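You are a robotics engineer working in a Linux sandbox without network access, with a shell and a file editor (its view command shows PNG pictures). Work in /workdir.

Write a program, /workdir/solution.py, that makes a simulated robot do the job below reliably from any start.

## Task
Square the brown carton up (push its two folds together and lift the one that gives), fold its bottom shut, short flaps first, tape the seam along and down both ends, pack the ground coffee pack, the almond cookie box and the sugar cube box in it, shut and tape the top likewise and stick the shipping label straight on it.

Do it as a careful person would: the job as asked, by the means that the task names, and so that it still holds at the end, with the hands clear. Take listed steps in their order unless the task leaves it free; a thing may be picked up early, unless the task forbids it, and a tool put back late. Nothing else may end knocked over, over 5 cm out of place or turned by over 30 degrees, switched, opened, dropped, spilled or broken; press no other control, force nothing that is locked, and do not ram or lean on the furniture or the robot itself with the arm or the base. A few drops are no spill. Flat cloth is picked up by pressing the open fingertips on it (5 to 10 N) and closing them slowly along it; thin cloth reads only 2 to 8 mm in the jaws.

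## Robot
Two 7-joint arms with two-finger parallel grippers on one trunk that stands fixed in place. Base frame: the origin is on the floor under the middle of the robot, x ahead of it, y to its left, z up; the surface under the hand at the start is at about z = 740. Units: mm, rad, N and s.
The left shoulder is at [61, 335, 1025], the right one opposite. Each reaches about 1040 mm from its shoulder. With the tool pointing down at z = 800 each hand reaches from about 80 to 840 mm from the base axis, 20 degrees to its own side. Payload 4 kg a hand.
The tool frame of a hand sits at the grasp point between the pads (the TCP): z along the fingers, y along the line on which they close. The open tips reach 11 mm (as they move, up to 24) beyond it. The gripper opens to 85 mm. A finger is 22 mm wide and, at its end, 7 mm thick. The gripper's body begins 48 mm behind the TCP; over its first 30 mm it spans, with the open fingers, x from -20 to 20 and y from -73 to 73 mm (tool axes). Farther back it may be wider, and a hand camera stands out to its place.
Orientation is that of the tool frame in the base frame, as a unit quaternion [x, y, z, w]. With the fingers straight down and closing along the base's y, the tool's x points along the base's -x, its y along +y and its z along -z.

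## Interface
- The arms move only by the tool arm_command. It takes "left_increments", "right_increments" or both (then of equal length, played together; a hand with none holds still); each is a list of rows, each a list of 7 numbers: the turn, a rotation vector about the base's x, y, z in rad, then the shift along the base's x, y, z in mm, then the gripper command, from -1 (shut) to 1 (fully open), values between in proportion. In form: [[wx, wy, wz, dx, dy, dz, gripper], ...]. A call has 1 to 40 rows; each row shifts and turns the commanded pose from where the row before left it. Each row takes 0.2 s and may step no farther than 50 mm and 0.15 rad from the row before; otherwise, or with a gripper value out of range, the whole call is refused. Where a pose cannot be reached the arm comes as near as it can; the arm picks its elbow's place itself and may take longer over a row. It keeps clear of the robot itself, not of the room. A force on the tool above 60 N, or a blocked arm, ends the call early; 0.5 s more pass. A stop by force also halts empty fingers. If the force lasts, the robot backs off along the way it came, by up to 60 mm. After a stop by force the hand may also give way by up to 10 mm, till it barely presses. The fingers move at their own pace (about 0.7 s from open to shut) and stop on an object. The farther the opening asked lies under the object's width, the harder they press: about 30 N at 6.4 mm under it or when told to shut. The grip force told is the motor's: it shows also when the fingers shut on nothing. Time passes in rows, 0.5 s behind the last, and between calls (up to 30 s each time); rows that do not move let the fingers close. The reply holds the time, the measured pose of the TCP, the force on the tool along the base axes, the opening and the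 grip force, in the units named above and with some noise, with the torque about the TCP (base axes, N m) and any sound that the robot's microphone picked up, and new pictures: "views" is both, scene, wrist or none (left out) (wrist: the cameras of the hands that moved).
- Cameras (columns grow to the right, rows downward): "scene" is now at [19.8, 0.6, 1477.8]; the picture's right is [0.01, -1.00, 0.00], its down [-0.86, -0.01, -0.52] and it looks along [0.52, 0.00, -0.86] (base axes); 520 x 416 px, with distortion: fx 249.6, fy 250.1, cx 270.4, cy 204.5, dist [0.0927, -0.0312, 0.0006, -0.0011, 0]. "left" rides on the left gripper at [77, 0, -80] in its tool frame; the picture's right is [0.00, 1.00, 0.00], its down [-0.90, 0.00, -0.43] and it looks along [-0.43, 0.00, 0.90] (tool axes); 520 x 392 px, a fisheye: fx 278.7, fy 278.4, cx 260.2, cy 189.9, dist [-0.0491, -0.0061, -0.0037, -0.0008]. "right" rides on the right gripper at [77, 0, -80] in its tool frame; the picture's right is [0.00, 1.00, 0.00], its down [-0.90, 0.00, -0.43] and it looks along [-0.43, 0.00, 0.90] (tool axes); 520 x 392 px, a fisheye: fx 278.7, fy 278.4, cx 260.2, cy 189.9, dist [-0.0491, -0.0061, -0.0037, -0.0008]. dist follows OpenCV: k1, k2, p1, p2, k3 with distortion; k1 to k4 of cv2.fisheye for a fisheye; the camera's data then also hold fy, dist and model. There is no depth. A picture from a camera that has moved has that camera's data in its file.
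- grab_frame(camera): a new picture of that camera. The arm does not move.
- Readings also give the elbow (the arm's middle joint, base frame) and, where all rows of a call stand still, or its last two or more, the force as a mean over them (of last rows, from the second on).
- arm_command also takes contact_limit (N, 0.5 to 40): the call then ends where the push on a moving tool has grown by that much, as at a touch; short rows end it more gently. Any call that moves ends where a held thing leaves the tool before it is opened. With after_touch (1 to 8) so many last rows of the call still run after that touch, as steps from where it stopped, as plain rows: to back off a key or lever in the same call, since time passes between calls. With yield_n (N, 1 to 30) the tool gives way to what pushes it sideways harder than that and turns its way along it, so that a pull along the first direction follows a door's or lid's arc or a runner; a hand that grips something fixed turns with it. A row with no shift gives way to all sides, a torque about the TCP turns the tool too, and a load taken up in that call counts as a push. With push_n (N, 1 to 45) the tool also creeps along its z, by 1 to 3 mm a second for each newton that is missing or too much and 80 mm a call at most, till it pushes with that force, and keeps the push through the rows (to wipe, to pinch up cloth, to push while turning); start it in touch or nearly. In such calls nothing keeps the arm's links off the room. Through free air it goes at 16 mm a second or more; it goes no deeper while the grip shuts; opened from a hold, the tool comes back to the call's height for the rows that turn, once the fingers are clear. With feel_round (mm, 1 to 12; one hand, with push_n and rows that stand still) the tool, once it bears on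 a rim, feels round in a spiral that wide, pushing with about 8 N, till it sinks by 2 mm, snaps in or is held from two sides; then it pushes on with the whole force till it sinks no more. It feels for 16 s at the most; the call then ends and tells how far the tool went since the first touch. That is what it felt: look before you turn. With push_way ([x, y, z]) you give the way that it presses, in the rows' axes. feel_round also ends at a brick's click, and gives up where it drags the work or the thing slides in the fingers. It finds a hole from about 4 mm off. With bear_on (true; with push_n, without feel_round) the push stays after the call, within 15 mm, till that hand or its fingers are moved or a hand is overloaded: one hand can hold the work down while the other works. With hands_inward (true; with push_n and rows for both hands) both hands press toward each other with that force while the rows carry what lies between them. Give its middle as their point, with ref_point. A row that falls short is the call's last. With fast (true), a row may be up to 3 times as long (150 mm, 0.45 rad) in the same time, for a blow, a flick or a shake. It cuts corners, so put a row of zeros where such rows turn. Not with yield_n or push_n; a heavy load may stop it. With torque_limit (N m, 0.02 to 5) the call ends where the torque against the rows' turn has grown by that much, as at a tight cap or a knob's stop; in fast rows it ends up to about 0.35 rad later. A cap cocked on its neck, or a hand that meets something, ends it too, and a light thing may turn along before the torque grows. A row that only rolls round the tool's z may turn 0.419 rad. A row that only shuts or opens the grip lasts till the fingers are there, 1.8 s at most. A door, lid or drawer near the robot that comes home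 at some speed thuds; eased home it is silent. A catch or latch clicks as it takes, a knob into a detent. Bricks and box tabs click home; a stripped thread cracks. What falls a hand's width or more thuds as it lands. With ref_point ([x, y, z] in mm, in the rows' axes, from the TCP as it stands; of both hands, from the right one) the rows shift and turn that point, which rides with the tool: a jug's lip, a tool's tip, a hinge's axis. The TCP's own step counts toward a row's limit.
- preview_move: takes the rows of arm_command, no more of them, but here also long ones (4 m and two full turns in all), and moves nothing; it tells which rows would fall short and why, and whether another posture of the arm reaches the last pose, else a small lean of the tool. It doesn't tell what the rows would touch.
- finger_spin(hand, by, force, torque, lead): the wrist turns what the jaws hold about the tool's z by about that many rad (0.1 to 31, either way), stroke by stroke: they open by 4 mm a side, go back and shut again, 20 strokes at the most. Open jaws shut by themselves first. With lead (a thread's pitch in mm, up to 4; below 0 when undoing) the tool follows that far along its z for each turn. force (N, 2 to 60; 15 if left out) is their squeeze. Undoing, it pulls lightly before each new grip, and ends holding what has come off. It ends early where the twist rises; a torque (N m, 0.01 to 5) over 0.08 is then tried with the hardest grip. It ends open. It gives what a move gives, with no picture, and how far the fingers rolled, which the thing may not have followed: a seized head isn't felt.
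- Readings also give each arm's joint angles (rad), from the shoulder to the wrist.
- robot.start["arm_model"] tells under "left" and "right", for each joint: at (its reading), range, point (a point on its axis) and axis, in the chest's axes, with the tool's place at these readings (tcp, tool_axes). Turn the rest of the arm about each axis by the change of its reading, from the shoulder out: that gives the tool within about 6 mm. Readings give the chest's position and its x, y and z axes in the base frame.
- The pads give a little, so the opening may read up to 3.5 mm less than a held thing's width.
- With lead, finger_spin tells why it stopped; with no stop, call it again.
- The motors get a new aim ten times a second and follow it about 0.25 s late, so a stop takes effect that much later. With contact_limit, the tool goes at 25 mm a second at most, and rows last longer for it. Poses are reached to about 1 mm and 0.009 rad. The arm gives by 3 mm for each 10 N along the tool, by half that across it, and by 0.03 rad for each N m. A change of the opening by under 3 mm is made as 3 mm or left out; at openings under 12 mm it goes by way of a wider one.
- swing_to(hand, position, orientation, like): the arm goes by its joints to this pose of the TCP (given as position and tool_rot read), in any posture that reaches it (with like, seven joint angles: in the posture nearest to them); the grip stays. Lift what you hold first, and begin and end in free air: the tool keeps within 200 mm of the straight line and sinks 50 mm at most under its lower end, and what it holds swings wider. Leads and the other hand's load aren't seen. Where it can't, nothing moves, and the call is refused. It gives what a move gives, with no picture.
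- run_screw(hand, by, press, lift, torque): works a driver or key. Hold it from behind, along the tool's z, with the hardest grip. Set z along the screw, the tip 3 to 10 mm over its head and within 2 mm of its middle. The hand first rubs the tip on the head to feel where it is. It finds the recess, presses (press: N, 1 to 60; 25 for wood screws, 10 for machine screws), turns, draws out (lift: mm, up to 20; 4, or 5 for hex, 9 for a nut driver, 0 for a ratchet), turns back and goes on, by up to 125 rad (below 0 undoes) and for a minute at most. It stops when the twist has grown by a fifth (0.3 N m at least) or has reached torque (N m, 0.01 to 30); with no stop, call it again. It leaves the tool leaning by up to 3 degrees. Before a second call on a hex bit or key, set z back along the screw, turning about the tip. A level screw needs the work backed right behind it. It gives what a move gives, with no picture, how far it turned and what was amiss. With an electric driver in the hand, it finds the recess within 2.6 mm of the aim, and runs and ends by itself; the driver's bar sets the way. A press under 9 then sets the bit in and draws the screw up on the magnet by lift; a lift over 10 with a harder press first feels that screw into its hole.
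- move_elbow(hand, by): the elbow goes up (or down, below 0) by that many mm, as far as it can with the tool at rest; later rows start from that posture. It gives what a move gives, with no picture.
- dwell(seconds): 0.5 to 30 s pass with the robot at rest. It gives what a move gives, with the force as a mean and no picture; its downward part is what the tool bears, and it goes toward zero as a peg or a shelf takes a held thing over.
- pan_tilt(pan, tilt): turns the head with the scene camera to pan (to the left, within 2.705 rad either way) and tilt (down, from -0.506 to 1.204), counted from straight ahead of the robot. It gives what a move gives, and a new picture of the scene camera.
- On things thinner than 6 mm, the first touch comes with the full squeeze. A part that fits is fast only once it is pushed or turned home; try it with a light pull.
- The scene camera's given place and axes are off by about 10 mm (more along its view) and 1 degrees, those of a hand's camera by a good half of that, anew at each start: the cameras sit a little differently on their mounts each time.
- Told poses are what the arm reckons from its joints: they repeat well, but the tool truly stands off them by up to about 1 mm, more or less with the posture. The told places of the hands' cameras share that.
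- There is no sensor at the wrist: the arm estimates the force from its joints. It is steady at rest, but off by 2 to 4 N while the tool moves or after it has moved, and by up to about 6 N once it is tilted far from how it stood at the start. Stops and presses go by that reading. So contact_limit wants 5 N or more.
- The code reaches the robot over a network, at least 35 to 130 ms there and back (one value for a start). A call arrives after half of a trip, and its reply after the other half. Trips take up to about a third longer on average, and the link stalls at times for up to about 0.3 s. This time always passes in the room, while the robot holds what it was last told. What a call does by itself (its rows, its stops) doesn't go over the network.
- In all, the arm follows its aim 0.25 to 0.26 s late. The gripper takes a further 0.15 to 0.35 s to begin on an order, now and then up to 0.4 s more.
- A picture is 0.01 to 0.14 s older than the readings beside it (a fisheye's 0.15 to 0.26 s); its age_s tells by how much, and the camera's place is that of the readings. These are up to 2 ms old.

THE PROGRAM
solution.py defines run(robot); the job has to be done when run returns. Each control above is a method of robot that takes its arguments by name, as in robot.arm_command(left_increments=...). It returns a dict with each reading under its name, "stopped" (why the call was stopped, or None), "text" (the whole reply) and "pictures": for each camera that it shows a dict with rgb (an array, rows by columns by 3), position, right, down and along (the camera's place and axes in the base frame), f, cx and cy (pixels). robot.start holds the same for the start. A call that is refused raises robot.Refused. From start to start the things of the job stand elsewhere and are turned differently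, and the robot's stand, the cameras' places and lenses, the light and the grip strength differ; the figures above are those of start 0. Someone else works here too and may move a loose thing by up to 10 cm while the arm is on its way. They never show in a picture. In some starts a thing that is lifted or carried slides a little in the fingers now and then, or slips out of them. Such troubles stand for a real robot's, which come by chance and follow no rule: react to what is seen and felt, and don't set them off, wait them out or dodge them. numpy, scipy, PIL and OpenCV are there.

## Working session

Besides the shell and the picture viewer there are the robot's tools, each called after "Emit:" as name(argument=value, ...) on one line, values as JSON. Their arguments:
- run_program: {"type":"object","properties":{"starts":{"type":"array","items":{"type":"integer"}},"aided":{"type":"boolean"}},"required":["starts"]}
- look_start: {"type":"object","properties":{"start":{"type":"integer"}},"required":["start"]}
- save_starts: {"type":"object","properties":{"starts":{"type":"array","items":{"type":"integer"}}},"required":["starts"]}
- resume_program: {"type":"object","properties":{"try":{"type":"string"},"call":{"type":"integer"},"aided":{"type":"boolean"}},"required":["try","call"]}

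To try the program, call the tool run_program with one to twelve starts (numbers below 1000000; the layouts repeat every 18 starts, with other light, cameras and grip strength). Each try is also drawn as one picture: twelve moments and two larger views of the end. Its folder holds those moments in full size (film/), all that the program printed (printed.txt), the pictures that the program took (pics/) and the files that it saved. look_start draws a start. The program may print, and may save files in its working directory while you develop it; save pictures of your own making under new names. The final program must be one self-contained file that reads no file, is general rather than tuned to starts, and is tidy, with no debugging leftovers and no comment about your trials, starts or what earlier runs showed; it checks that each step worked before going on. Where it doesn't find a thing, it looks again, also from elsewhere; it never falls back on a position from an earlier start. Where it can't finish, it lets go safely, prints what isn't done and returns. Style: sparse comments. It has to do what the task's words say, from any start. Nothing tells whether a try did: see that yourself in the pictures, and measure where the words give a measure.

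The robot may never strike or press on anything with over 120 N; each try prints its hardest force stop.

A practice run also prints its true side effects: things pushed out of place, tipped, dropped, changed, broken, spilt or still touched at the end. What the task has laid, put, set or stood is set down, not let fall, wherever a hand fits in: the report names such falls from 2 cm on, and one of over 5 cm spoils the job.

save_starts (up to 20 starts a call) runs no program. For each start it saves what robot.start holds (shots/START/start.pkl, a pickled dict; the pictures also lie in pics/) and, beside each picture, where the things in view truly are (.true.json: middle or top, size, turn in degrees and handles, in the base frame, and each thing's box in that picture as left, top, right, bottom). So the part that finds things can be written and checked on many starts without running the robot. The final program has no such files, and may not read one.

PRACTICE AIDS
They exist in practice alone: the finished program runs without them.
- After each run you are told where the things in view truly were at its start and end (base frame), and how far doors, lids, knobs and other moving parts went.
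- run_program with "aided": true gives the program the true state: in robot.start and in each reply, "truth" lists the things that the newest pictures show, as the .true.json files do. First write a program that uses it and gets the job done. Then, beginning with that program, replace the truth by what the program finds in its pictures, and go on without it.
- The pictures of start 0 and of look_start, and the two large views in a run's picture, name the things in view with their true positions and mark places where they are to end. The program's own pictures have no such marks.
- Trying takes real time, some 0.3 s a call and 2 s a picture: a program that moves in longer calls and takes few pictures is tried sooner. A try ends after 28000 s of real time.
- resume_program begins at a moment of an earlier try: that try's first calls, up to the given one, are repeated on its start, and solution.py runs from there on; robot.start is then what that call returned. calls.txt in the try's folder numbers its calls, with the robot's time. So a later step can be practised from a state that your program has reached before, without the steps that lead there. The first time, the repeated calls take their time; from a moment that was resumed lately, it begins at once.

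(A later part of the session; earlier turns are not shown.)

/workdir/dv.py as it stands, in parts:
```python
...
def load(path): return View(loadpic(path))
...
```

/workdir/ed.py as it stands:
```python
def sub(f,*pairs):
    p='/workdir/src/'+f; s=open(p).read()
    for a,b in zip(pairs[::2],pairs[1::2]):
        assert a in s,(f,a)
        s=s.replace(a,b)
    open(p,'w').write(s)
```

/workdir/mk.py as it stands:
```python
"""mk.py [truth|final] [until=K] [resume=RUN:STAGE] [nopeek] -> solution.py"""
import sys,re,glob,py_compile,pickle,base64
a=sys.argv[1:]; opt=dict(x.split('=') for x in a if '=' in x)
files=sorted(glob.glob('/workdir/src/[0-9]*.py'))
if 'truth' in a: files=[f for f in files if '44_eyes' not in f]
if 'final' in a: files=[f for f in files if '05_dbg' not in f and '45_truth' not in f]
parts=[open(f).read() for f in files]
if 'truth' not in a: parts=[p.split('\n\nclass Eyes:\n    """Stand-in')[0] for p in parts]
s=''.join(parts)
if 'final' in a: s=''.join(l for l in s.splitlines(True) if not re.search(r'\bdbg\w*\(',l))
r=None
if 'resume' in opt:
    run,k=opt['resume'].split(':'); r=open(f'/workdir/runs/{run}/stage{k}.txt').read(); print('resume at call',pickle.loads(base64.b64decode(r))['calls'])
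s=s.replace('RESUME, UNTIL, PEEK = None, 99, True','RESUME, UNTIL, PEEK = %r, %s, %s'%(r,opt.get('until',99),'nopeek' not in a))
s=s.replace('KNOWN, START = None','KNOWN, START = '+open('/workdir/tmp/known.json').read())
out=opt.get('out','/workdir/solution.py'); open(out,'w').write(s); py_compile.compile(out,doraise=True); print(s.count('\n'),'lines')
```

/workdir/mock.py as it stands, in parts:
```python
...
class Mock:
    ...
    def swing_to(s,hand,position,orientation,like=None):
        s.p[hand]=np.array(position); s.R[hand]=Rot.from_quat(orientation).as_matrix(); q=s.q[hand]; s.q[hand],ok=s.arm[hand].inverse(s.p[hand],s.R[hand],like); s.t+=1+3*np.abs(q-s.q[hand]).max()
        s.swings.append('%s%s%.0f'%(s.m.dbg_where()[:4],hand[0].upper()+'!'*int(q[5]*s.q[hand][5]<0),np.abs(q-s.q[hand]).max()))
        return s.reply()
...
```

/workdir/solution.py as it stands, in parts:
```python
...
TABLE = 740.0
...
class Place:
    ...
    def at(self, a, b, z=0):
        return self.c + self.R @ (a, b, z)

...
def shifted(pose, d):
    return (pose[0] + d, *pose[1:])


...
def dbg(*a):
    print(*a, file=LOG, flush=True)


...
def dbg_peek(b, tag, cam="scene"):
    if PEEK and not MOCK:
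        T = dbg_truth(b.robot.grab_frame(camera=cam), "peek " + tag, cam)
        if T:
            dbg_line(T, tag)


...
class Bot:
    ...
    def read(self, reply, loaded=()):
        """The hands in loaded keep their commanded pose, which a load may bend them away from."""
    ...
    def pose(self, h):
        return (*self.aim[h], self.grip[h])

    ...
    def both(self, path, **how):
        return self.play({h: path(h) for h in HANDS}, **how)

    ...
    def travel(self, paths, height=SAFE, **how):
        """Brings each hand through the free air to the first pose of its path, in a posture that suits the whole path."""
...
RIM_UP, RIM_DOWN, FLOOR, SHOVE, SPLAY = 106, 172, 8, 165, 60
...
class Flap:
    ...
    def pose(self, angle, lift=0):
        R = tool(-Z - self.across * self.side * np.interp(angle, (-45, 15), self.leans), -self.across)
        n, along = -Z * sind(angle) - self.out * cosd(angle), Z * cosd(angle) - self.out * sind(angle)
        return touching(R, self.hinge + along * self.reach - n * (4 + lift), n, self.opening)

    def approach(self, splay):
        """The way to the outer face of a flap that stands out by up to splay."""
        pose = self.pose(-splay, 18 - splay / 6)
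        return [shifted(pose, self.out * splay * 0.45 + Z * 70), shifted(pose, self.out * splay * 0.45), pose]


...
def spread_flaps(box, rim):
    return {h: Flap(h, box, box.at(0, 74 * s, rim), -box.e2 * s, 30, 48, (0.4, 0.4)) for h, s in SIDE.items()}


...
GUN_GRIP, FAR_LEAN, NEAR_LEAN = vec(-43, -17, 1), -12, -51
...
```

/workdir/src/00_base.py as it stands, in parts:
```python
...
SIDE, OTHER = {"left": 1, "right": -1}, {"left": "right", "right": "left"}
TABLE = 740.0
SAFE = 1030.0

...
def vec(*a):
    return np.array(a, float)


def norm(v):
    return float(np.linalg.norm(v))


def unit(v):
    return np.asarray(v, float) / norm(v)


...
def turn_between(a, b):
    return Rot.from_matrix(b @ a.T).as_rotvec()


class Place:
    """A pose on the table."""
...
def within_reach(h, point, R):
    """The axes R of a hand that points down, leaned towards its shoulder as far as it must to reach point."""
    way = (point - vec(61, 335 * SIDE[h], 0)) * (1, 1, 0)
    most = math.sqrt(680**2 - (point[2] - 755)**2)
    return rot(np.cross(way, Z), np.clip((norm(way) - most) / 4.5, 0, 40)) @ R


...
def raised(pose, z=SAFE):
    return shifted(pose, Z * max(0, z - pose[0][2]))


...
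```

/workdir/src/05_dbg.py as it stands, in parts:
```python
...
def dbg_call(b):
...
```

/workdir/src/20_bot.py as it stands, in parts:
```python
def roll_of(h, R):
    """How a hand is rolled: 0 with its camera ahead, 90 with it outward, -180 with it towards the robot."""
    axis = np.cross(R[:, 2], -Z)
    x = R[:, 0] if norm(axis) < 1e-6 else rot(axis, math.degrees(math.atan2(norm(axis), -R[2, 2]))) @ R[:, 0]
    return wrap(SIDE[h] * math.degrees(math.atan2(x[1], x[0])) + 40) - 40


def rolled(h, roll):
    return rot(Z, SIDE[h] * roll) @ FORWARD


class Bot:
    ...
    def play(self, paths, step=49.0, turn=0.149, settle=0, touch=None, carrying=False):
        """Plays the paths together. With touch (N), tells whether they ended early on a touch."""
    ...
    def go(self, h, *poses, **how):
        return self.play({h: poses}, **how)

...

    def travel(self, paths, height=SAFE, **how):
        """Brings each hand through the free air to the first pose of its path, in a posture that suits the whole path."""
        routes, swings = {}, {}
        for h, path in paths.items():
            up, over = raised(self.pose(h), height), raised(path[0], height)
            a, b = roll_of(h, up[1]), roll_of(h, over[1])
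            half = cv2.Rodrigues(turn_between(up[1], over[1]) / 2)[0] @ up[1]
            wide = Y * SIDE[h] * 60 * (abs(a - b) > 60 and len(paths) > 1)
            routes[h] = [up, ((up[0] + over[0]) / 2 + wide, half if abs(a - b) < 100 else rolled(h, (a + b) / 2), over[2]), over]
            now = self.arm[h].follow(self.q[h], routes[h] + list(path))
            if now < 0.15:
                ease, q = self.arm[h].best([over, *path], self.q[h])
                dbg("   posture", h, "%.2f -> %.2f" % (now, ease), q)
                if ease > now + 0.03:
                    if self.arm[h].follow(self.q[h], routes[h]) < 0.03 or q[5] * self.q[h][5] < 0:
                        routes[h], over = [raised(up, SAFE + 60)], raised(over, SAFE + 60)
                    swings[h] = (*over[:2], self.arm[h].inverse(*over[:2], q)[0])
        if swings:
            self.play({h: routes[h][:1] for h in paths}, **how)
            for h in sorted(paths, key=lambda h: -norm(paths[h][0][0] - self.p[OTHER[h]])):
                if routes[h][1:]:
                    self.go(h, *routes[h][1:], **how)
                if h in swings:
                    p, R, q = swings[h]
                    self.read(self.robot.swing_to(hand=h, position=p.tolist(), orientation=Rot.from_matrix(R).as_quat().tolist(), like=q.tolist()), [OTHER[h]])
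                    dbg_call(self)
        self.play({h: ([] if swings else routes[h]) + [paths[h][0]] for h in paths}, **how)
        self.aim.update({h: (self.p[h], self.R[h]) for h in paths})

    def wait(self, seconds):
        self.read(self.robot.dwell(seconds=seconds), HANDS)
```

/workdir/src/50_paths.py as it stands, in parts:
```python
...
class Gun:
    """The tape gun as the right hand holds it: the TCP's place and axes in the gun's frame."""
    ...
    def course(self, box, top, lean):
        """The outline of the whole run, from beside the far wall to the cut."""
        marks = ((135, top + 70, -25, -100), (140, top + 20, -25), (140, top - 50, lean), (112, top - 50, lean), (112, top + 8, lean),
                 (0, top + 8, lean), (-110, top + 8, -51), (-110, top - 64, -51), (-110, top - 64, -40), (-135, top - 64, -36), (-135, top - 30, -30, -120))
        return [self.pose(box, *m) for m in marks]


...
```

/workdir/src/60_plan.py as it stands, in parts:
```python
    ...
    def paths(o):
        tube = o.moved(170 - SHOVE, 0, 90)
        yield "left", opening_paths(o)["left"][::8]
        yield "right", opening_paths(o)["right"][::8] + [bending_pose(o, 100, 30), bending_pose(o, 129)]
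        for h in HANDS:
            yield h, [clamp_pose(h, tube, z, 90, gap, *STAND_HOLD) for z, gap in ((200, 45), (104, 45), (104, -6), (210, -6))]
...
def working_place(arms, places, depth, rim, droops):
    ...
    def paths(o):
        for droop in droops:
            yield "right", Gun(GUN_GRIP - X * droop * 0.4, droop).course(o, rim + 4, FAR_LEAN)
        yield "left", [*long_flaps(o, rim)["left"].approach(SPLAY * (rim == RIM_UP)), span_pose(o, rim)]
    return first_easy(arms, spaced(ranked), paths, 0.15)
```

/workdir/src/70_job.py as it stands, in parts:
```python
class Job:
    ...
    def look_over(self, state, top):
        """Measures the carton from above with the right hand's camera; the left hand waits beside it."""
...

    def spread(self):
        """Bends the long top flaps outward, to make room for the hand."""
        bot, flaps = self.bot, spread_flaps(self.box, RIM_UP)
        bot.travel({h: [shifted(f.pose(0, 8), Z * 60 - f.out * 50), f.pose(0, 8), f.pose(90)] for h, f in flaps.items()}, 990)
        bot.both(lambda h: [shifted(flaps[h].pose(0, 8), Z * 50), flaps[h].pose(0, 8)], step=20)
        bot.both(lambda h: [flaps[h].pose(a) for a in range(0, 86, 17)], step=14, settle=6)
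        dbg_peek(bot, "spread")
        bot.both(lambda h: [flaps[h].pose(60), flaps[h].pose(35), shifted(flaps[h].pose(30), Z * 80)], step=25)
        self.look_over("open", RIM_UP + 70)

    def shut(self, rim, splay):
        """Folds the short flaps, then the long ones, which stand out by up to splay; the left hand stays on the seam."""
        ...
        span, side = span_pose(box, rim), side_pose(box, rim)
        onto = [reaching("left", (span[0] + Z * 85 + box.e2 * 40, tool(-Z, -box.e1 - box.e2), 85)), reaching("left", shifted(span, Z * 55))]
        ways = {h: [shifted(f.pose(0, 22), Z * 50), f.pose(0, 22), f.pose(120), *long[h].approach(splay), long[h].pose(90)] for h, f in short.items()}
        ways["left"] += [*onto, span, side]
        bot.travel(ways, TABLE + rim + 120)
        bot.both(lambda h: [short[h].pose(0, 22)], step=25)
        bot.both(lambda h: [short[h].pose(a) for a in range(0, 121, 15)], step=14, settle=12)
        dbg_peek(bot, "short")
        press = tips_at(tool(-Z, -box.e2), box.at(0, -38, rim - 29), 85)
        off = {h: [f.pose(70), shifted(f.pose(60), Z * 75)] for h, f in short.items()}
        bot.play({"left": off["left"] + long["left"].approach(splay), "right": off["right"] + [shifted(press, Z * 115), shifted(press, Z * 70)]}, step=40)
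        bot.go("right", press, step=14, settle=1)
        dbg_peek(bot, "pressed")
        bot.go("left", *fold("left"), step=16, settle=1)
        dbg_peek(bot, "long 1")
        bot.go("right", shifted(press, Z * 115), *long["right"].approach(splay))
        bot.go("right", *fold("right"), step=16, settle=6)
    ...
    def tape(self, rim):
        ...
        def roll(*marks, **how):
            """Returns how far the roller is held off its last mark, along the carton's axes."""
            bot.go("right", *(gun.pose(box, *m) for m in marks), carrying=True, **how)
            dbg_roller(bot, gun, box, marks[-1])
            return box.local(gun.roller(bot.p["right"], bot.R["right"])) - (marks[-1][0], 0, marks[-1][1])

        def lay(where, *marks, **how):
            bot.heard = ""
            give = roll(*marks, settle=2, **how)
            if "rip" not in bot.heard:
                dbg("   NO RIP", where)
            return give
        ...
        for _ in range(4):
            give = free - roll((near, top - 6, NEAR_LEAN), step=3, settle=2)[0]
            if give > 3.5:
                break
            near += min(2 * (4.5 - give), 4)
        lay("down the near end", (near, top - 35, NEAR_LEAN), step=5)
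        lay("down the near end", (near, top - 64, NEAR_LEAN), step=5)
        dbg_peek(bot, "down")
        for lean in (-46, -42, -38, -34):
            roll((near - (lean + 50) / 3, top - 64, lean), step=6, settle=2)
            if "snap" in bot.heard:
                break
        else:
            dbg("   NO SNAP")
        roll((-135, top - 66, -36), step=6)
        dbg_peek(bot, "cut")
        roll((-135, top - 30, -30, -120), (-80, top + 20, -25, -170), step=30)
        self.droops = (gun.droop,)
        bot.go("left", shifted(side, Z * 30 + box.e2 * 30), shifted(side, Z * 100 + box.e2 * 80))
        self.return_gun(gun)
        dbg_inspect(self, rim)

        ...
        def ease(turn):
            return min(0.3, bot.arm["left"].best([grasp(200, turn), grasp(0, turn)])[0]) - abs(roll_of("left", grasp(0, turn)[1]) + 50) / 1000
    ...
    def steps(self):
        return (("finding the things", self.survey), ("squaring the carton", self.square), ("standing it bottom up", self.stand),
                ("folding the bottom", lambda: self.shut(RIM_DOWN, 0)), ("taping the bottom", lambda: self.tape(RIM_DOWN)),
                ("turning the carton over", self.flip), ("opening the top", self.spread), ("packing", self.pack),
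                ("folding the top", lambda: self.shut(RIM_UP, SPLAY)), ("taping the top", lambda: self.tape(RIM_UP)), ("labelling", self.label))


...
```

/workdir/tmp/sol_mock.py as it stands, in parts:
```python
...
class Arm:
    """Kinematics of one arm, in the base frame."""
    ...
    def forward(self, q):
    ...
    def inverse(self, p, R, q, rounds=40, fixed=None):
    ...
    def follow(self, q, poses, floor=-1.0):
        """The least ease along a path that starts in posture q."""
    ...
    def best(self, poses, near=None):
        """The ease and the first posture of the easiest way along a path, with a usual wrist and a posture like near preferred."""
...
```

```bash
cd /workdir; python3 - <<'E'
from ed import sub
sub('70_job.py','box.at(0, -38, rim - 29), 85)','box.at(0, -38, rim - 24), 85)',
'''    def spread(self):
        """Bends the long top flaps outward, to make room for the hand."""
        bot, flaps = self.bot, spread_flaps(self.box, RIM_UP)
        bot.travel({h: [shifted(f.pose(0, 8), Z * 60 - f.out * 50), f.pose(0, 8), f.pose(90)] for h, f in flaps.items()}, 990)
        bot.both(lambda h: [shifted(flaps[h].pose(0, 8), Z * 50), flaps[h].pose(0, 8)], step=20)
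        bot.both(lambda h: [flaps[h].pose(a) for a in range(0, 86, 17)], step=14, settle=6)
        dbg_peek(bot, "spread")
        bot.both(lambda h: [flaps[h].pose(60), flaps[h].pose(35), shifted(flaps[h].pose(30), Z * 80)], step=25)
        self.look_over("open", RIM_UP + 70)
''','''    def spread(self, rim, angle):
        """Bends the long flaps outward: their creases give, and there is room for a hand."""
        bot, flaps = self.bot, spread_flaps(self.box, rim)
        bot.travel({h: [shifted(f.pose(0, 8), Z * 60 - f.out * 50), f.pose(0, 8), f.pose(angle)] for h, f in flaps.items()}, TABLE + rim + 144)
        bot.both(lambda h: [shifted(flaps[h].pose(0, 8), Z * 50), flaps[h].pose(0, 8)], step=20)
        bot.both(lambda h: [flaps[h].pose(a) for a in np.linspace(0, angle, 6)], step=14, settle=angle // 14)
        dbg_peek(bot, "spread")
        bot.both(lambda h: [flaps[h].pose(0.7 * angle), flaps[h].pose(0.4 * angle), shifted(flaps[h].pose(0.35 * angle), Z * 80)], step=25)
        self.look_over("open" if rim == RIM_UP else "open, bottom up", rim + 70)
''','lambda: self.shut(RIM_DOWN, 0))','lambda: (self.spread(RIM_DOWN, 45), self.shut(RIM_DOWN, 30)))','("opening the top", self.spread)','("opening the top", lambda: self.spread(RIM_UP, 85))')
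sub('60_plan.py','approach(SPLAY * (rim == RIM_UP))','approach(SPLAY if rim == RIM_UP else 30)')
E
cat > cutexp.py <<'E'
s=open('/workdir/solution.py').read()
a=s.index('        for lean in (-46, -42, -38, -34):'); b=s.index('        roll((-135, top - 66, -36), step=6)')
new='''        V = {"drag": [(near - 1, 0, -45), (near - 3, -2, -41), (near - 3, -8, -40), (near - 3, -14, -40), (near - 3, -22, -40), (near - 4, -28, -36)],
             "span": [(-121, -2, -50), (-121, -22, -48), (-117, -22, -44), (-114, -22, -41), (-114, -22, -37), (-114, -27, -37)],
             "air": [(-126, -4, -46), (-128, -12, -35), (-128, -22, -32), (-128, -32, -32), (-135, -36, -28)],
             "away": [(-125, 0, -51), (-140, 0, -51), (-160, 0, -51), (-180, 0, -51), (-205, 0, -51)],
             "rot": [(near - (l + 50) / 3, 0, l) for l in (-46, -42, -38, -34)] + [(near - 6, -5, -34), (near - 6, -12, -34)],
             "rot2": [(near - 3, -3, -46), (near - 6, -6, -42), (near - 7, -9, -38), (near - 8, -12, -34)],
             "turn": [(-135, 0, -45), (-140, 0, -30), (-150, 10, -15), (-160, 20, 0)]}
        for n, name in enumerate(ORDER):
            z0, b0 = (top - 64, 0) if n == 0 else (top - 48, (-40, 40, 0)[n % 3])
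            if n:
                roll((-135, top - 8, NEAR_LEAN, b0), step=20)
                roll((near, top - 8, NEAR_LEAN, b0), step=5, settle=1)
                lay("strip", (near, z0, NEAR_LEAN, b0), step=4)
            dbg("   NO: variant", name)
            bot.heard = ""
            for a, dz, lean in V[name]:
                roll((a, z0 + dz, lean, b0), step=6, settle=1)
                if "snap" in bot.heard:
                    break
            else:
                dbg("   NO SNAP")
                roll((-150, top - 50, -40, b0), step=10)
                roll((-150, top - 30, -35, b0 - 120), step=20)
            roll((-140, top - 50, -45, b0), step=15)
'''.replace("ORDER",'["drag", "span", "air", "away", "rot", "rot2", "turn", "drag", "air"]')
s=s[:a]+new+s[b:]
s=s.replace('lambda: (self.spread(RIM_DOWN, 45)','lambda: (self.look_over("open, bottom up", 241), self.spread(RIM_DOWN, 45)')
open('/workdir/solution.py','w').write(s)
E
python3 mk.py truth until=5 resume=028_start9:3; python3 cutexp.py
```

```text
resume at call 55
1263 lines
```

Emit:
resume_program(try="028_start9", call=55, aided=true)

```text
start 9: the program ran to its end; ended at 163 s after 42 calls; force stops 0; side effects: coffee carton back bottom is still touched; coffee carton front bottom is still touched; gp gun is still touched; picture: runs/030_start9/film.png
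truly, at the start (base frame, mm): ground coffee pack middle [507.0, 143.0, 760.0], turned -14.0 degrees; brown carton inside top [646.0, -44.0, 813.0], turned -95.0 degrees; almond cookie box middle [483.0, 286.0, 759.0], turned -43.0 degrees; sugar cube box middle [645.0, 192.0, 755.0], turned 104.0 degrees; shipping label middle [757.0, 175.0, 815.0], turned -72.0 degrees; brown carton back bottom flap middle [592.0, -179.0, 751.0], turned to 0.0 degrees (shut 90.0, open 0.0); brown carton front bottom flap middle [604.0, -40.0, 742.0], turned to 0.0 degrees (shut 90.0, open 0.0); brown carton left bottom flap middle [611.0, -10.0, 748.0], turned to 0.0 degrees (shut 90.0, open 0.0); label feeder middle [785.0, 185.0, 777.0], turned -72.0 degrees; brown carton back wall middle [678.0, -187.0, 751.0], turned to 178.0 degrees (shut 90.0, open 0.0); brown carton left wall middle [693.0, -18.0, 748.0], turned to 2.0 degrees (shut 90.0, open 0.0); red napkin middle [753.0, 421.0, 748.0], its own corners [[722.0, 548.0, 741.0], [791.0, 366.0, 754.0], [769.0, 468.0, 755.0], [880.0, 415.0, 749.0]], 36% lying open
truly, at the end (base frame, mm): brown carton middle [519.0, -102.0, 861.0], turned -163.0 degrees; ground coffee pack middle [507.0, 143.0, 760.0], turned -14.0 degrees; brown carton inside top [540.0, -170.0, 906.0], turned -163.0 degrees; almond cookie box middle [483.0, 286.0, 759.0], turned -43.0 degrees; sugar cube box middle [645.0, 192.0, 755.0], turned 104.0 degrees; shipping label middle [757.0, 175.0, 815.0], turned -72.0 degrees; brown carton right bottom flap middle [474.0, -192.0, 908.0], turned to 90.0 degrees (shut 90.0, open 0.0); brown carton back bottom flap middle [544.0, -207.0, 912.0], turned to 89.3 degrees (shut 90.0, open 0.0); brown carton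 front bottom flap middle [529.0, -136.0, 912.0], turned to 90.3 degrees (shut 90.0, open 0.0); brown carton right wall middle [439.0, -201.0, 861.0], turned to 87.5 degrees (shut 90.0, open 0.0); red tape gun middle [624.0, -420.0, 1055.0], turned 2.0 degrees; brown carton back wall middle [555.0, -241.0, 861.0], turned to 92.5 degrees (shut 90.0, open 0.0); brown carton left bottom flap middle [600.0, -151.0, 908.0], turned to 90.0 degrees (shut 90.0, open 0.0); brown carton right top flap middle [440.0, -201.0, 779.0], turned to 1.0 degrees (shut 90.0, open 0.0); brown carton left wall middle [634.0, -142.0, 861.0], turned to 87.5 degrees (shut 90.0, open 0.0); brown carton back top flap middle [554.0, -240.0, 775.0], turned to 1.9 degrees (shut 90.0, open 0.0)
truly, parts that move: brown carton back bottom flap turns from 90 (shut) to 0 (open) degrees: 0 at the start, -41.9 to 89.3 on the way, 89.3 at the end; brown carton front bottom flap turns from 90 (shut) to 0 (open) degrees: 0 at the start, -38.5 to 90.3 on the way, 90.3 at the end; brown carton left bottom flap turns from 90 (shut) to 0 (open) degrees: 0 at the start, 0 to 112.4 on the way, 90 at the end; brown carton back wall turns from 90 (shut) to 0 (open) degrees: 178 at the start, 90.1 to 178 on the way, 92.5 at the end; brown carton left wall turns from 90 (shut) to 0 (open) degrees: 2 at the start, 2 to 89.9 on the way, 87.5 at the end; brown carton right bottom flap turns from 90 (shut) to 0 (open) degrees: 0.2 at the start, 0.2 to 110.3 on the way, 90 at the end; brown carton right wall turns from 90 (shut) to 0 (open) degrees: 89.9 at the start, 87.1 to 89.9 on the way, 87.5 at the end; brown carton front top flap turns from 90 (shut) to 0 (open) degrees: 1.6 at the start, 0.2 to 11.2 on the way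, 0.2 at the end
Stopped: it found no way there; nothing moved. Not done: taping the bottom, turning the carton over, opening the top, packing, folding the top, taping the top, labelling.
```

```bash
cd /workdir; grep -v "^        q" runs/030_start9/log.txt | sed -n '/T spread/,/FAILED/p' | sed -e 's/tilt=90//' -e 's/shut:[0-9]* t=[0-9]*//' | grep -E "T |posture|FAIL|droop" | cut -c1-120; grep -B1 -A3 "posture right" runs/026_start9/log.txt | tail -6 | cut -c1-190;  grep -B3 -A3 "posture right" runs/030_start9/log.txt | tail -7 | cut -c1-190
```

```text
   T spread c=516,-100,861 yaw=-163.0  bb=-42 bt=0 bw=91 fb=-38 ft=1 lb=0 lt=0 lw=89 rb=0 rw=89
   T open, bottom up c=518,-100,861 yaw=-163.0  bb=-19 bt=1 bw=92 fb=-17 ft=1 lb=0 lw=88 rb=0 rt=1 rw=88
   T short c=520,-101,861 yaw=-165.0  bb=-19 bt=1 bw=92 fb=-17 lb=112 lt=0 lw=88 rb=109 rt=1 rw=88
   T pressed c=520,-101,861 yaw=-165.0  bb=-19 bt=1 bw=93 fb=-17 lb=112 lt=0 lw=87 rb=108 rt=1 rw=87
   T long 1 c=524,-114,861 yaw=-163.0  bb=-19 bt=5 bw=93 fb=88 ft=2 lb=112 lt=0 lw=87 rb=110 rw=87
   T long 2 c=520,-101,860 yaw=-163.0  bb=84 bt=0 bw=93 fb=90 ft=11 lb=90 lt=0 lw=87 rb=90 rw=87
   T span 19.1 c=519,-102,861 yaw=-163.0  bb=88 bt=2 bw=92 fb=90 ft=0 lb=90 lw=88 rb=90 rt=1 rw=88
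   T shut, bottom up c=519,-102,861 yaw=-163.0  bb=89 bt=2 bw=92 fb=90 ft=0 lb=90 lw=88 rb=90 rt=1 rw=88
   gun droop 31.9 grip [-54.8 -16.6   7.6]
   posture right -1.00 -> 0.46 [-0.47  0.91 -0.6   0.63 -0.62  1.78 -1.09]
FAILED it found no way there; nothing moved | run:1276 <lambda>:1260 tape:1107 travel:461 call:145 call:67 _answer:53
   SHORT right hand : row 9 (row 9: joint 4 at its end (1 is at the shoulder); short by 8.0 mm and 0.017 rad)
   T inspect c=518,-90,861 yaw=-163.0 tilt=90 bb=90 bw=92 fb=90 ft=1 lb=90 lw=88 rb=90 rt=1 rw=88
   posture right -1.00 -> -1.00 None
#126 tape:1156 t=227 |l 500,-25,1032 F-0,-2,-2 w85 |r 676,-127,1030 F-1,-1,1 w85
        q -0.30,0.56,-1.04,1.73,-0.02,0.53,0.78 e265,402,1385 g0 | -2.81,-1.08,-2.28,0.13,-0.81,2.02,0.06 e407,-193,1220 g0
   SHORT right hand : row 9 (row 9: joint 6 at its end (1 is at the shoulder); short by 24.0 mm and 0.052 rad)
#91 fetch_gun:1071 t=161 |l 492,-185,922 F-2,0,19 w88 |r 581,-439,1039 F-1,0,-5 w22
        q 0.72,1.06,-0.61,0.62,0.53,1.54,1.78 e340,95,1234 g3 | -0.30,0.56,-0.17,1.13,0.09,1.45,0.19 e269,-401,1383 g22
   gun droop 31.9 grip [-54.8 -16.6   7.6]
   posture right -1.00 -> 0.46 [-0.47  0.91 -0.6   0.63 -0.62  1.78 -1.09]
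#93 tape:1107 t=163 |l 492,-185,922 F-2,0,20 w88 |r 582,-439,1090 F0,-1,-4 w22
        q 0.72,1.06,-0.61,0.62,0.53,1.54,1.78 e340,95,1234 g3 | -0.29,0.55,-0.17,0.98,0.09,1.61,0.19 e269,-398,1384 g22
FAILED it found no way there; nothing moved | run:1276 <lambda>:1260 tape:1107 travel:461 call:145 call:67 _answer:53
```

```bash
cd /workdir; cat mock.py | head -70; cat mockall.sh; cat > lib.py <<'E'
import glob,pickle,os,sys,json
os.chdir('/workdir/tmp')
src=''.join(open(f).read() for f in sorted(glob.glob('/workdir/src/[0-9]*.py')) if '45_truth' not in f)
exec(src)
exec(open('/workdir/src/45_truth.py').read().split('\n\nclass Eyes:')[0])
os.chdir('/workdir')
def start(s): return pickle.load(open(f'/workdir/shots/{s}/start.pkl','rb'))
E
python3 - <<'E'
exec(open('/workdir/lib.py').read())
arm=Arm(start(9),'right'); print(arm.range.T)
q=vec(-0.30,0.56,-0.17,1.13,0.09,1.45,0.19)
gun=Gun(vec(-54.8,-17,7.6),31.9); box=Place(540,-171,17)
path=gun.course(box,176,-12)
p,R=arm.forward(q)[:2]
for P in [raised(path[0])]+path:
    a=turn_between(R,P[1]); n=10
    for k in range(1,n+1): q,ok=arm.inverse(p+(P[0]-p)*k/n,cv2.Rodrigues(a*k/n)[0]@R,q,8)
    p,R=P[:2]; print(np.round(p),ok,q,'%.2f'%arm.ease(q))
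E
```

```text
"""Kinematic stand-in: python3 mock.py DROOP S... ; reports unreachable rows, near misses with things and between the hands."""
import sys,json,numpy as np,importlib.util,os,time
os.environ['MOCK_DROOP']=sys.argv[1]
from scipy.spatial.transform import Rotation as Rot
from scipy.spatial import cKDTree
import dv,maps
LEAF=json.load(open('/workdir/tmp/leaf.json')) if os.path.exists('/workdir/tmp/leaf.json') else {}
class Refused(Exception): pass
class Mock:
    Refused=Refused
    def __init__(s,n,m):
        s.m=m; s.start=dv.start(n); T=maps.layout(n)
        if 'carton leaflet' not in T: T['carton leaflet']=LEAF.get(str(n%18)) or dict(centre=[max(p[0] for p in maps.rect(T['brown carton']['centre'],T['brown carton']['yaw'],-100,240,-120,120))+130,-250,873],yaw=-90)
        s.start['truth']=[dict(t,name=k) for k,t in T.items()]; s.t=0; s.n=0; s.pics=0; s.notes={}; s.swings=[]
        s.arm={h:m.Arm(s.start,h) for h in m.HANDS}; s.q={h:s.arm[h].at.copy() for h in m.HANDS}
        s.p={h:np.array(s.start[h+'_position']) for h in m.HANDS}; s.R={h:Rot.from_quat(s.start[h+'_tool_rot']).as_matrix() for h in m.HANDS}; s.w={h:85 for h in m.HANDS}
    def note(s,kind,v):
        k=(s.m.dbg_where(),kind); s.notes[k]=min(s.notes.get(k,1e9),v)
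    def reply(s,stop=None,heard=''):
        r=dict(s.start); r.update(text='',t=s.t,stopped=stop,heard=heard); s.n+=1; w=s.m.dbg_where().split(':')[0]; job=s.m.JOB[0]
        for h in s.m.HANDS:
            r[h+'_position']=list(s.p[h]); r[h+'_tool_rot']=list(Rot.from_matrix(s.R[h]).as_quat()); r[h+'_joint angles']=list(s.q[h])
            r[h+'_grip_width']=21 if w=='fetch_gun' and s.w[h]==0 else s.w[h]+6 if w=='pick' else s.w[h]
            r[h+'_elbow']=list(s.arm[h].forward(s.q[h])[2][3]); F=np.zeros(3)
            if w=='carry' and np.linalg.norm(s.p['left']-s.p['right'])<200: F[1]=12*s.m.SIDE[h]
            if w=='shut' and s.p[h][2]<(920 if job.box and 'ground coffee pack' in job.places else 854): F[2]=23
            r[h+'_wrist_force']=list(F)
        return r
    def check(s,hands):
        m=s.m; job=m.JOB[0]; pts={h:m.hand_points((s.p[h],s.R[h],s.w[h])) for h in m.HANDS}; w=m.dbg_where().split(':')[0]
        d=cKDTree(pts['left']).query(pts['right'])[0].min()
        if d<(4 if w in('shut','tape') else 12 if w=='square' else 20): s.note('hands',d)
        A,B=(s.arm[h].forward(s.q[h])[2] for h in m.HANDS); L=np.linspace(0,1,8)[:,None]
        seg=lambda P,t:np.vstack([P[3]+(P[5]-P[3])*L,P[5]+(t-P[5])*L*0.55])
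        d=cKDTree(seg(A,s.p['left'])).query(seg(B,s.p['right']))[0].min()
        if d<125: s.note('arms',d)
        for h in hands:
            if pts[h][:,2].min()<741: s.note(h+' table',pts[h][:,2].min()-740)
            for n,p in job.places.items():
                if n=='flat carton' or (n=='tape gun' and w in('fetch_gun','return_gun','tape') and h=='right') or (n in m.GOODS and w in('pick','pack')) or (n=='label' and w=='label'): continue
                key=(n,id(p))
                if key not in s.rooms: s.rooms[key]=(m.Room({n:p}),p)
                g=s.rooms[key][0].gap(pts[h])
                if g<4: s.note(h+' '+n,g)
    rooms={}
    def arm_command(s,**k):
        m=s.m; hs=[h for h in m.HANDS if k.get(h+'_increments')]; ln={len(k[h+'_increments']) for h in hs}; assert len(ln)==1; n=ln.pop(); assert 1<=n<=40
        for i in range(n):
            for h in hs:
                r=k[h+'_increments'][i]; a=np.array(r[:3]); d=np.array(r[3:6])
                assert np.linalg.norm(d)<=50 and np.linalg.norm(a)<=0.15 and abs(r[6])<=1,(h,r)
                s.p[h]=s.p[h]+d; s.R[h]=Rot.from_rotvec(a).as_matrix()@s.R[h]; s.w[h]=(r[6]+1)*42.5
                s.q[h],ok=s.arm[h].inverse(s.p[h],s.R[h],s.q[h])
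                lim=np.nonzero(np.minimum(s.q[h]-s.arm[h].range[:,0],s.arm[h].range[:,1]-s.q[h])<0.01)[0]+1
                if not ok: s.note(h+' UNR %s'%lim,-np.linalg.norm(s.arm[h].forward(s.q[h])[0]-s.p[h]))
                elif len(lim): s.note(h+' limit %s'%lim,0)
                s.t+=(max(0.2,np.linalg.norm(d)/25) if 'contact_limit' in k else 0.2)/len(hs)
            s.check(hs)
        s.t+=0.6; w=m.dbg_where().split(':')[0]
        touch=k.get('contact_limit') in (6,8) and w in('square','tape')
        r=s.reply('row %d changed by'%n if touch else None,'rip snap')
        job=m.JOB[0]
        if w=='tape' and abs(s.p['right'][2]-s.p['left'][2]-140)<40: r['right_position']=list(s.p['right']+job.box.e1*7)
        return r
    def swing_to(s,hand,position,orientation,like=None):
        s.p[hand]=np.array(position); s.R[hand]=Rot.from_quat(orientation).as_matrix(); q=s.q[hand]; s.q[hand],ok=s.arm[hand].inverse(s.p[hand],s.R[hand],like); s.t+=1+3*np.abs(q-s.q[hand]).max()
        s.swings.append('%s%s%.0f'%(s.m.dbg_where()[:4],hand[0].upper()+'!'*int(q[5]*s.q[hand][5]<0),np.abs(q-s.q[hand]).max()))
        return s.reply()
    def grab_frame(s,camera): s.t+=0.1; s.pics+=1; return s.reply()
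    def dwell(s,seconds): s.t+=seconds; return s.reply()
#!/bin/bash
cd /workdir; python3 mk.py truth out=tmp/sol_mock.py >/dev/null || exit
(python3 mock.py ${1:-35} 0 2 4 6 8 10 12 14 16 > tmp/k1 2>&1 & python3 mock.py ${2:-0} 1 3 5 7 9 11 13 15 17 > tmp/k2 2>&1; wait); cat tmp/k1 tmp/k2 | sed -e 's/left/L/g;s/right/R/g' -e 's/ calls=[0-9]* cpu=[0-9]*//' | grep -v '^ *$' | cut -c1-200
[[-3.05 -2.2  -3.05  0.03 -3.05 -2.04 -3.05]
 [ 3.05  2.2   3.05  2.53  3.05  2.04  3.05]]
[ 650. -250. 1177.] True [-0.44  0.89 -0.45  0.63 -0.73  1.81 -1.05] 0.47
[ 650. -250. 1177.] True [-0.44  0.89 -0.45  0.63 -0.73  1.81 -1.05] 0.47
[ 626. -153. 1127.] True [-0.38  0.77 -0.48  1.06 -0.75  1.48 -0.91] 1.12
[ 668. -140. 1064.] True [-0.23  0.99 -0.4   0.74 -0.68  1.63 -1.16] 0.83
[ 641. -148. 1064.] True [-0.28  0.92 -0.41  0.9  -0.69  1.58 -1.09] 0.93
[ 641. -148. 1122.] True [-0.27  0.89 -0.41  0.77 -0.7   1.68 -1.21] 0.73
[ 534. -181. 1122.] True [-0.46  0.63 -0.45  1.29 -0.73  1.57 -0.99] 0.93
[ 311. -249. 1073.] True [-1.17  0.3  -0.47  2.25 -0.84  1.52  0.38] 0.86
[ 311. -249. 1001.] True [-1.13  0.52 -0.44  2.33 -0.82  1.28  0.55] 0.60
[ 341. -240. 1023.] True [-0.99  0.42 -0.45  2.2  -0.83  1.34  0.19] 1.00
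[ 329. -244. 1030.] True [-1.    0.38 -0.44  2.19 -0.79  1.38  0.11] 1.02
[ 382. -353. 1072.] True [-1.01  0.49 -0.37  1.75 -0.66  1.68 -0.17] 0.73
```

```bash
cd /workdir; python3 - <<'E'
exec(open('/workdir/lib.py').read())
arm=Arm(start(9),'right'); h='right'
q=vec(-0.30,0.56,-0.17,1.13,0.09,1.45,0.19)
gun=Gun(vec(-54.8,-17,7.6),31.9); box=Place(540,-171,17)
path=gun.course(box,176,-12)
p,R=arm.forward(q)[:2]
up,over=(p,R,0),raised(path[0])
a,b=roll_of(h,up[1]),roll_of(h,over[1]); print(a,b,over[1])
half = cv2.Rodrigues(turn_between(up[1], over[1]) / 2)[0] @ up[1]
route=[up, ((up[0] + over[0]) / 2, half if abs(a - b) < 100 else rolled(h, (a + b) / 2), over[2]), over]
for k in range(1,6): print(k,arm.follow(q,(route+path)[:k]))
for z in (1177,1160,1140):
    print(z,arm.follow(q,[(over[0]*(1,1,0)+Z*z,over[1])]))
E
```

```text
-2.5452646481714396 58.95983237069754 [[ 0.5  -0.87 -0.03]
 [-0.4  -0.26  0.88]
 [-0.77 -0.42 -0.48]]
1 1.12
2 -1.0
3 -1.0
4 -1.0
5 -1.0
1177 -1.0
1160 -1.0
1140 0.030785454740729357
```

```bash
cd /workdir; python3 - <<'E'
from ed import sub
s=open('src/20_bot.py').read()
a=s.index('    def travel('); b=s.index('    def wait(')
new='''    def route(self, h, path, height, wide):
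        """A way through the free air to a path, nearer to the shoulder if need be, and the ease of both."""
        up, over = raised(self.pose(h), height), raised(path[0], height)
        a, b = roll_of(h, up[1]), roll_of(h, over[1])
        half = cv2.Rodrigues(turn_between(up[1], over[1]) / 2)[0] @ up[1] if abs(a - b) < 100 else rolled(h, (a + b) / 2)
        mid = (up[0] + over[0]) / 2 + Y * SIDE[h] * wide * (abs(a - b) > 60)
        ways = []
        for pull in (0, 80, 160):
            way = [up, (mid + unit((SHOULDER[h] - mid) * (1, 1, 0)) * pull, half, over[2]), over]
            ways.append((self.arm[h].follow(self.q[h], way + list(path)), way))
            if ways[-1][0] >= 0.15:
                break
        return max(ways, key=lambda w: w[0])

    def swing(self, h, pose, q):
        self.read(self.robot.swing_to(hand=h, position=pose[0].tolist(), orientation=Rot.from_matrix(pose[1]).as_quat().tolist(), like=q.tolist()), [OTHER[h]])
        dbg_call(self)

    def travel(self, paths, height=SAFE, **how):
        """Brings each hand through the free air to the first pose of its path, in a posture that suits the whole path."""
        routes, swings = {}, {}
        for h, path in paths.items():
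            now, routes[h] = self.route(h, path, height, 60 * (len(paths) > 1))
            if now < 0.15:
                up, _, over = routes[h]
                ease, q = self.arm[h].best([over, *path], self.q[h])
                dbg("   posture", h, "%.2f -> %.2f" % (now, ease), q)
                if ease > now + 0.03:
                    if self.arm[h].follow(self.q[h], routes[h]) < 0.03 or q[5] * self.q[h][5] < 0:
                        routes[h], over = [raised(up, SAFE + 60)], raised(over, SAFE + 60)
                    swings[h] = (over, self.arm[h].inverse(*over[:2], q)[0])
        if swings:
            self.play({h: routes[h][:1] for h in paths}, **how)
            for h in sorted(paths, key=lambda h: -norm(paths[h][0][0] - self.p[OTHER[h]])):
                if routes[h][1:]:
                    self.go(h, *routes[h][1:], **how)
                if h in swings:
                    over, q = swings[h]
                    try:
                        self.swing(h, over, q)
                    except self.robot.Refused:
                        dbg("   REFUSED")
                        near = (vec(400, 330 * SIDE[h], SAFE + 70), over[1])
                        self.swing(h, near, self.arm[h].inverse(*near, q, 80)[0])
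                        self.go(h, over, **how)
        self.play({h: ([] if swings else routes[h]) + [paths[h][0]] for h in paths}, **how)
        self.aim.update({h: (self.p[h], self.R[h]) for h in paths})

'''
open('src/20_bot.py','w').write(s[:a]+new+s[b:])
sub('00_base.py','TABLE = 740.0\n','SHOULDER = {h: np.array([61.0, 335 * s, 1025]) for h, s in SIDE.items()}\nTABLE = 740.0\n','(point - vec(61, 335 * SIDE[h], 0)) * (1, 1, 0)','(point - SHOULDER[h]) * (1, 1, 0)')
E
python3 mk.py truth until=5 resume=028_start9:3; python3 cutexp.py
```

```text
resume at call 55
1283 lines
```

Emit:
resume_program(try="028_start9", call=55, aided=true)

```text
start 9: the program ran to its end; ended at 399 s after 167 calls; force stops 0; side effects: none; picture: runs/031_start9/film.png
truly, at the start (base frame, mm): ground coffee pack middle [507.0, 143.0, 760.0], turned -14.0 degrees; brown carton inside top [646.0, -44.0, 813.0], turned -95.0 degrees; almond cookie box middle [483.0, 286.0, 759.0], turned -43.0 degrees; sugar cube box middle [645.0, 192.0, 755.0], turned 104.0 degrees; shipping label middle [757.0, 175.0, 815.0], turned -72.0 degrees; brown carton back bottom flap middle [592.0, -179.0, 751.0], turned to 0.0 degrees (shut 90.0, open 0.0); brown carton front bottom flap middle [604.0, -40.0, 742.0], turned to 0.0 degrees (shut 90.0, open 0.0); brown carton left bottom flap middle [611.0, -10.0, 748.0], turned to 0.0 degrees (shut 90.0, open 0.0); label feeder middle [785.0, 185.0, 777.0], turned -72.0 degrees; brown carton back wall middle [678.0, -187.0, 751.0], turned to 178.0 degrees (shut 90.0, open 0.0); brown carton left wall middle [693.0, -18.0, 748.0], turned to 2.0 degrees (shut 90.0, open 0.0); red napkin middle [753.0, 421.0, 748.0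], its own corners [[722.0, 548.0, 741.0], [791.0, 366.0, 754.0], [769.0, 468.0, 755.0], [880.0, 415.0, 749.0]], 36% lying open
truly, at the end (base frame, mm): brown carton middle [520.0, -89.0, 861.0], turned -161.0 degrees; ground coffee pack middle [507.0, 143.0, 760.0], turned -14.0 degrees; brown carton inside top [543.0, -157.0, 906.0], turned -161.0 degrees; almond cookie box middle [483.0, 286.0, 759.0], turned -43.0 degrees; sugar cube box middle [645.0, 192.0, 755.0], turned 104.0 degrees; shipping label middle [757.0, 175.0, 815.0], turned -72.0 degrees; brown carton left bottom flap middle [603.0, -135.0, 908.0], turned to 89.7 degrees (shut 90.0, open 0.0); brown carton front bottom flap middle [532.0, -122.0, 912.0], turned to 89.9 degrees (shut 90.0, open 0.0); brown carton left wall middle [637.0, -125.0, 861.0], turned to 87.6 degrees (shut 90.0, open 0.0); brown carton back bottom flap middle [549.0, -193.0, 913.0], turned to 88.9 degrees (shut 90.0, open 0.0); brown carton right bottom flap middle [478.0, -180.0, 908.0], turned to 89.7 degrees (shut 90.0, open 0.0); brown carton back wall middle [561.0, -227.0, 861.0], turned to 92.4 degrees (shut 90.0, open 0.0); brown carton right wall middle [444.0, -190.0, 861.0], turned to 87.6 degrees (shut 90.0, open 0.0); brown carton left top flap middle [637.0, -125.0, 779.0], turned to 0.0 degrees (shut 90.0, open 0.0); brown carton front top flap middle [521.0, -89.0, 775.0], turned to 1.4 degrees (shut 90.0, open 0.0); brown carton right top flap middle [444.0, -190.0, 779.0], turned to 0.8 degrees (shut 90.0, open 0.0)
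truly, parts that move: brown carton back bottom flap turns from 90 (shut) to 0 (open) degrees: 0 at the start, -46.9 to 90.2 on the way, 88.9 at the end; brown carton front bottom flap turns from 90 (shut) to 0 (open) degrees: 0 at the start, -33 to 90.3 on the way, 89.9 at the end; brown carton left bottom flap turns from 90 (shut) to 0 (open) degrees: 0 at the start, 0 to 111.3 on the way, 89.7 at the end; brown carton back wall turns from 90 (shut) to 0 (open) degrees: 178 at the start, 90.1 to 178 on the way, 92.4 at the end; brown carton left wall turns from 90 (shut) to 0 (open) degrees: 2 at the start, 2 to 89.9 on the way, 87.6 at the end; brown carton right bottom flap turns from 90 (shut) to 0 (open) degrees: 0.2 at the start, 0.2 to 110 on the way, 89.7 at the end; brown carton right wall turns from 90 (shut) to 0 (open) degrees: 89.9 at the start, 87.1 to 89.9 on the way, 87.6 at the end; brown carton front top flap turns from 90 (shut) to 0 (open) degrees: 1.6 at the start, -2.1 to 11.3 on the way, 1.4 at the end
```

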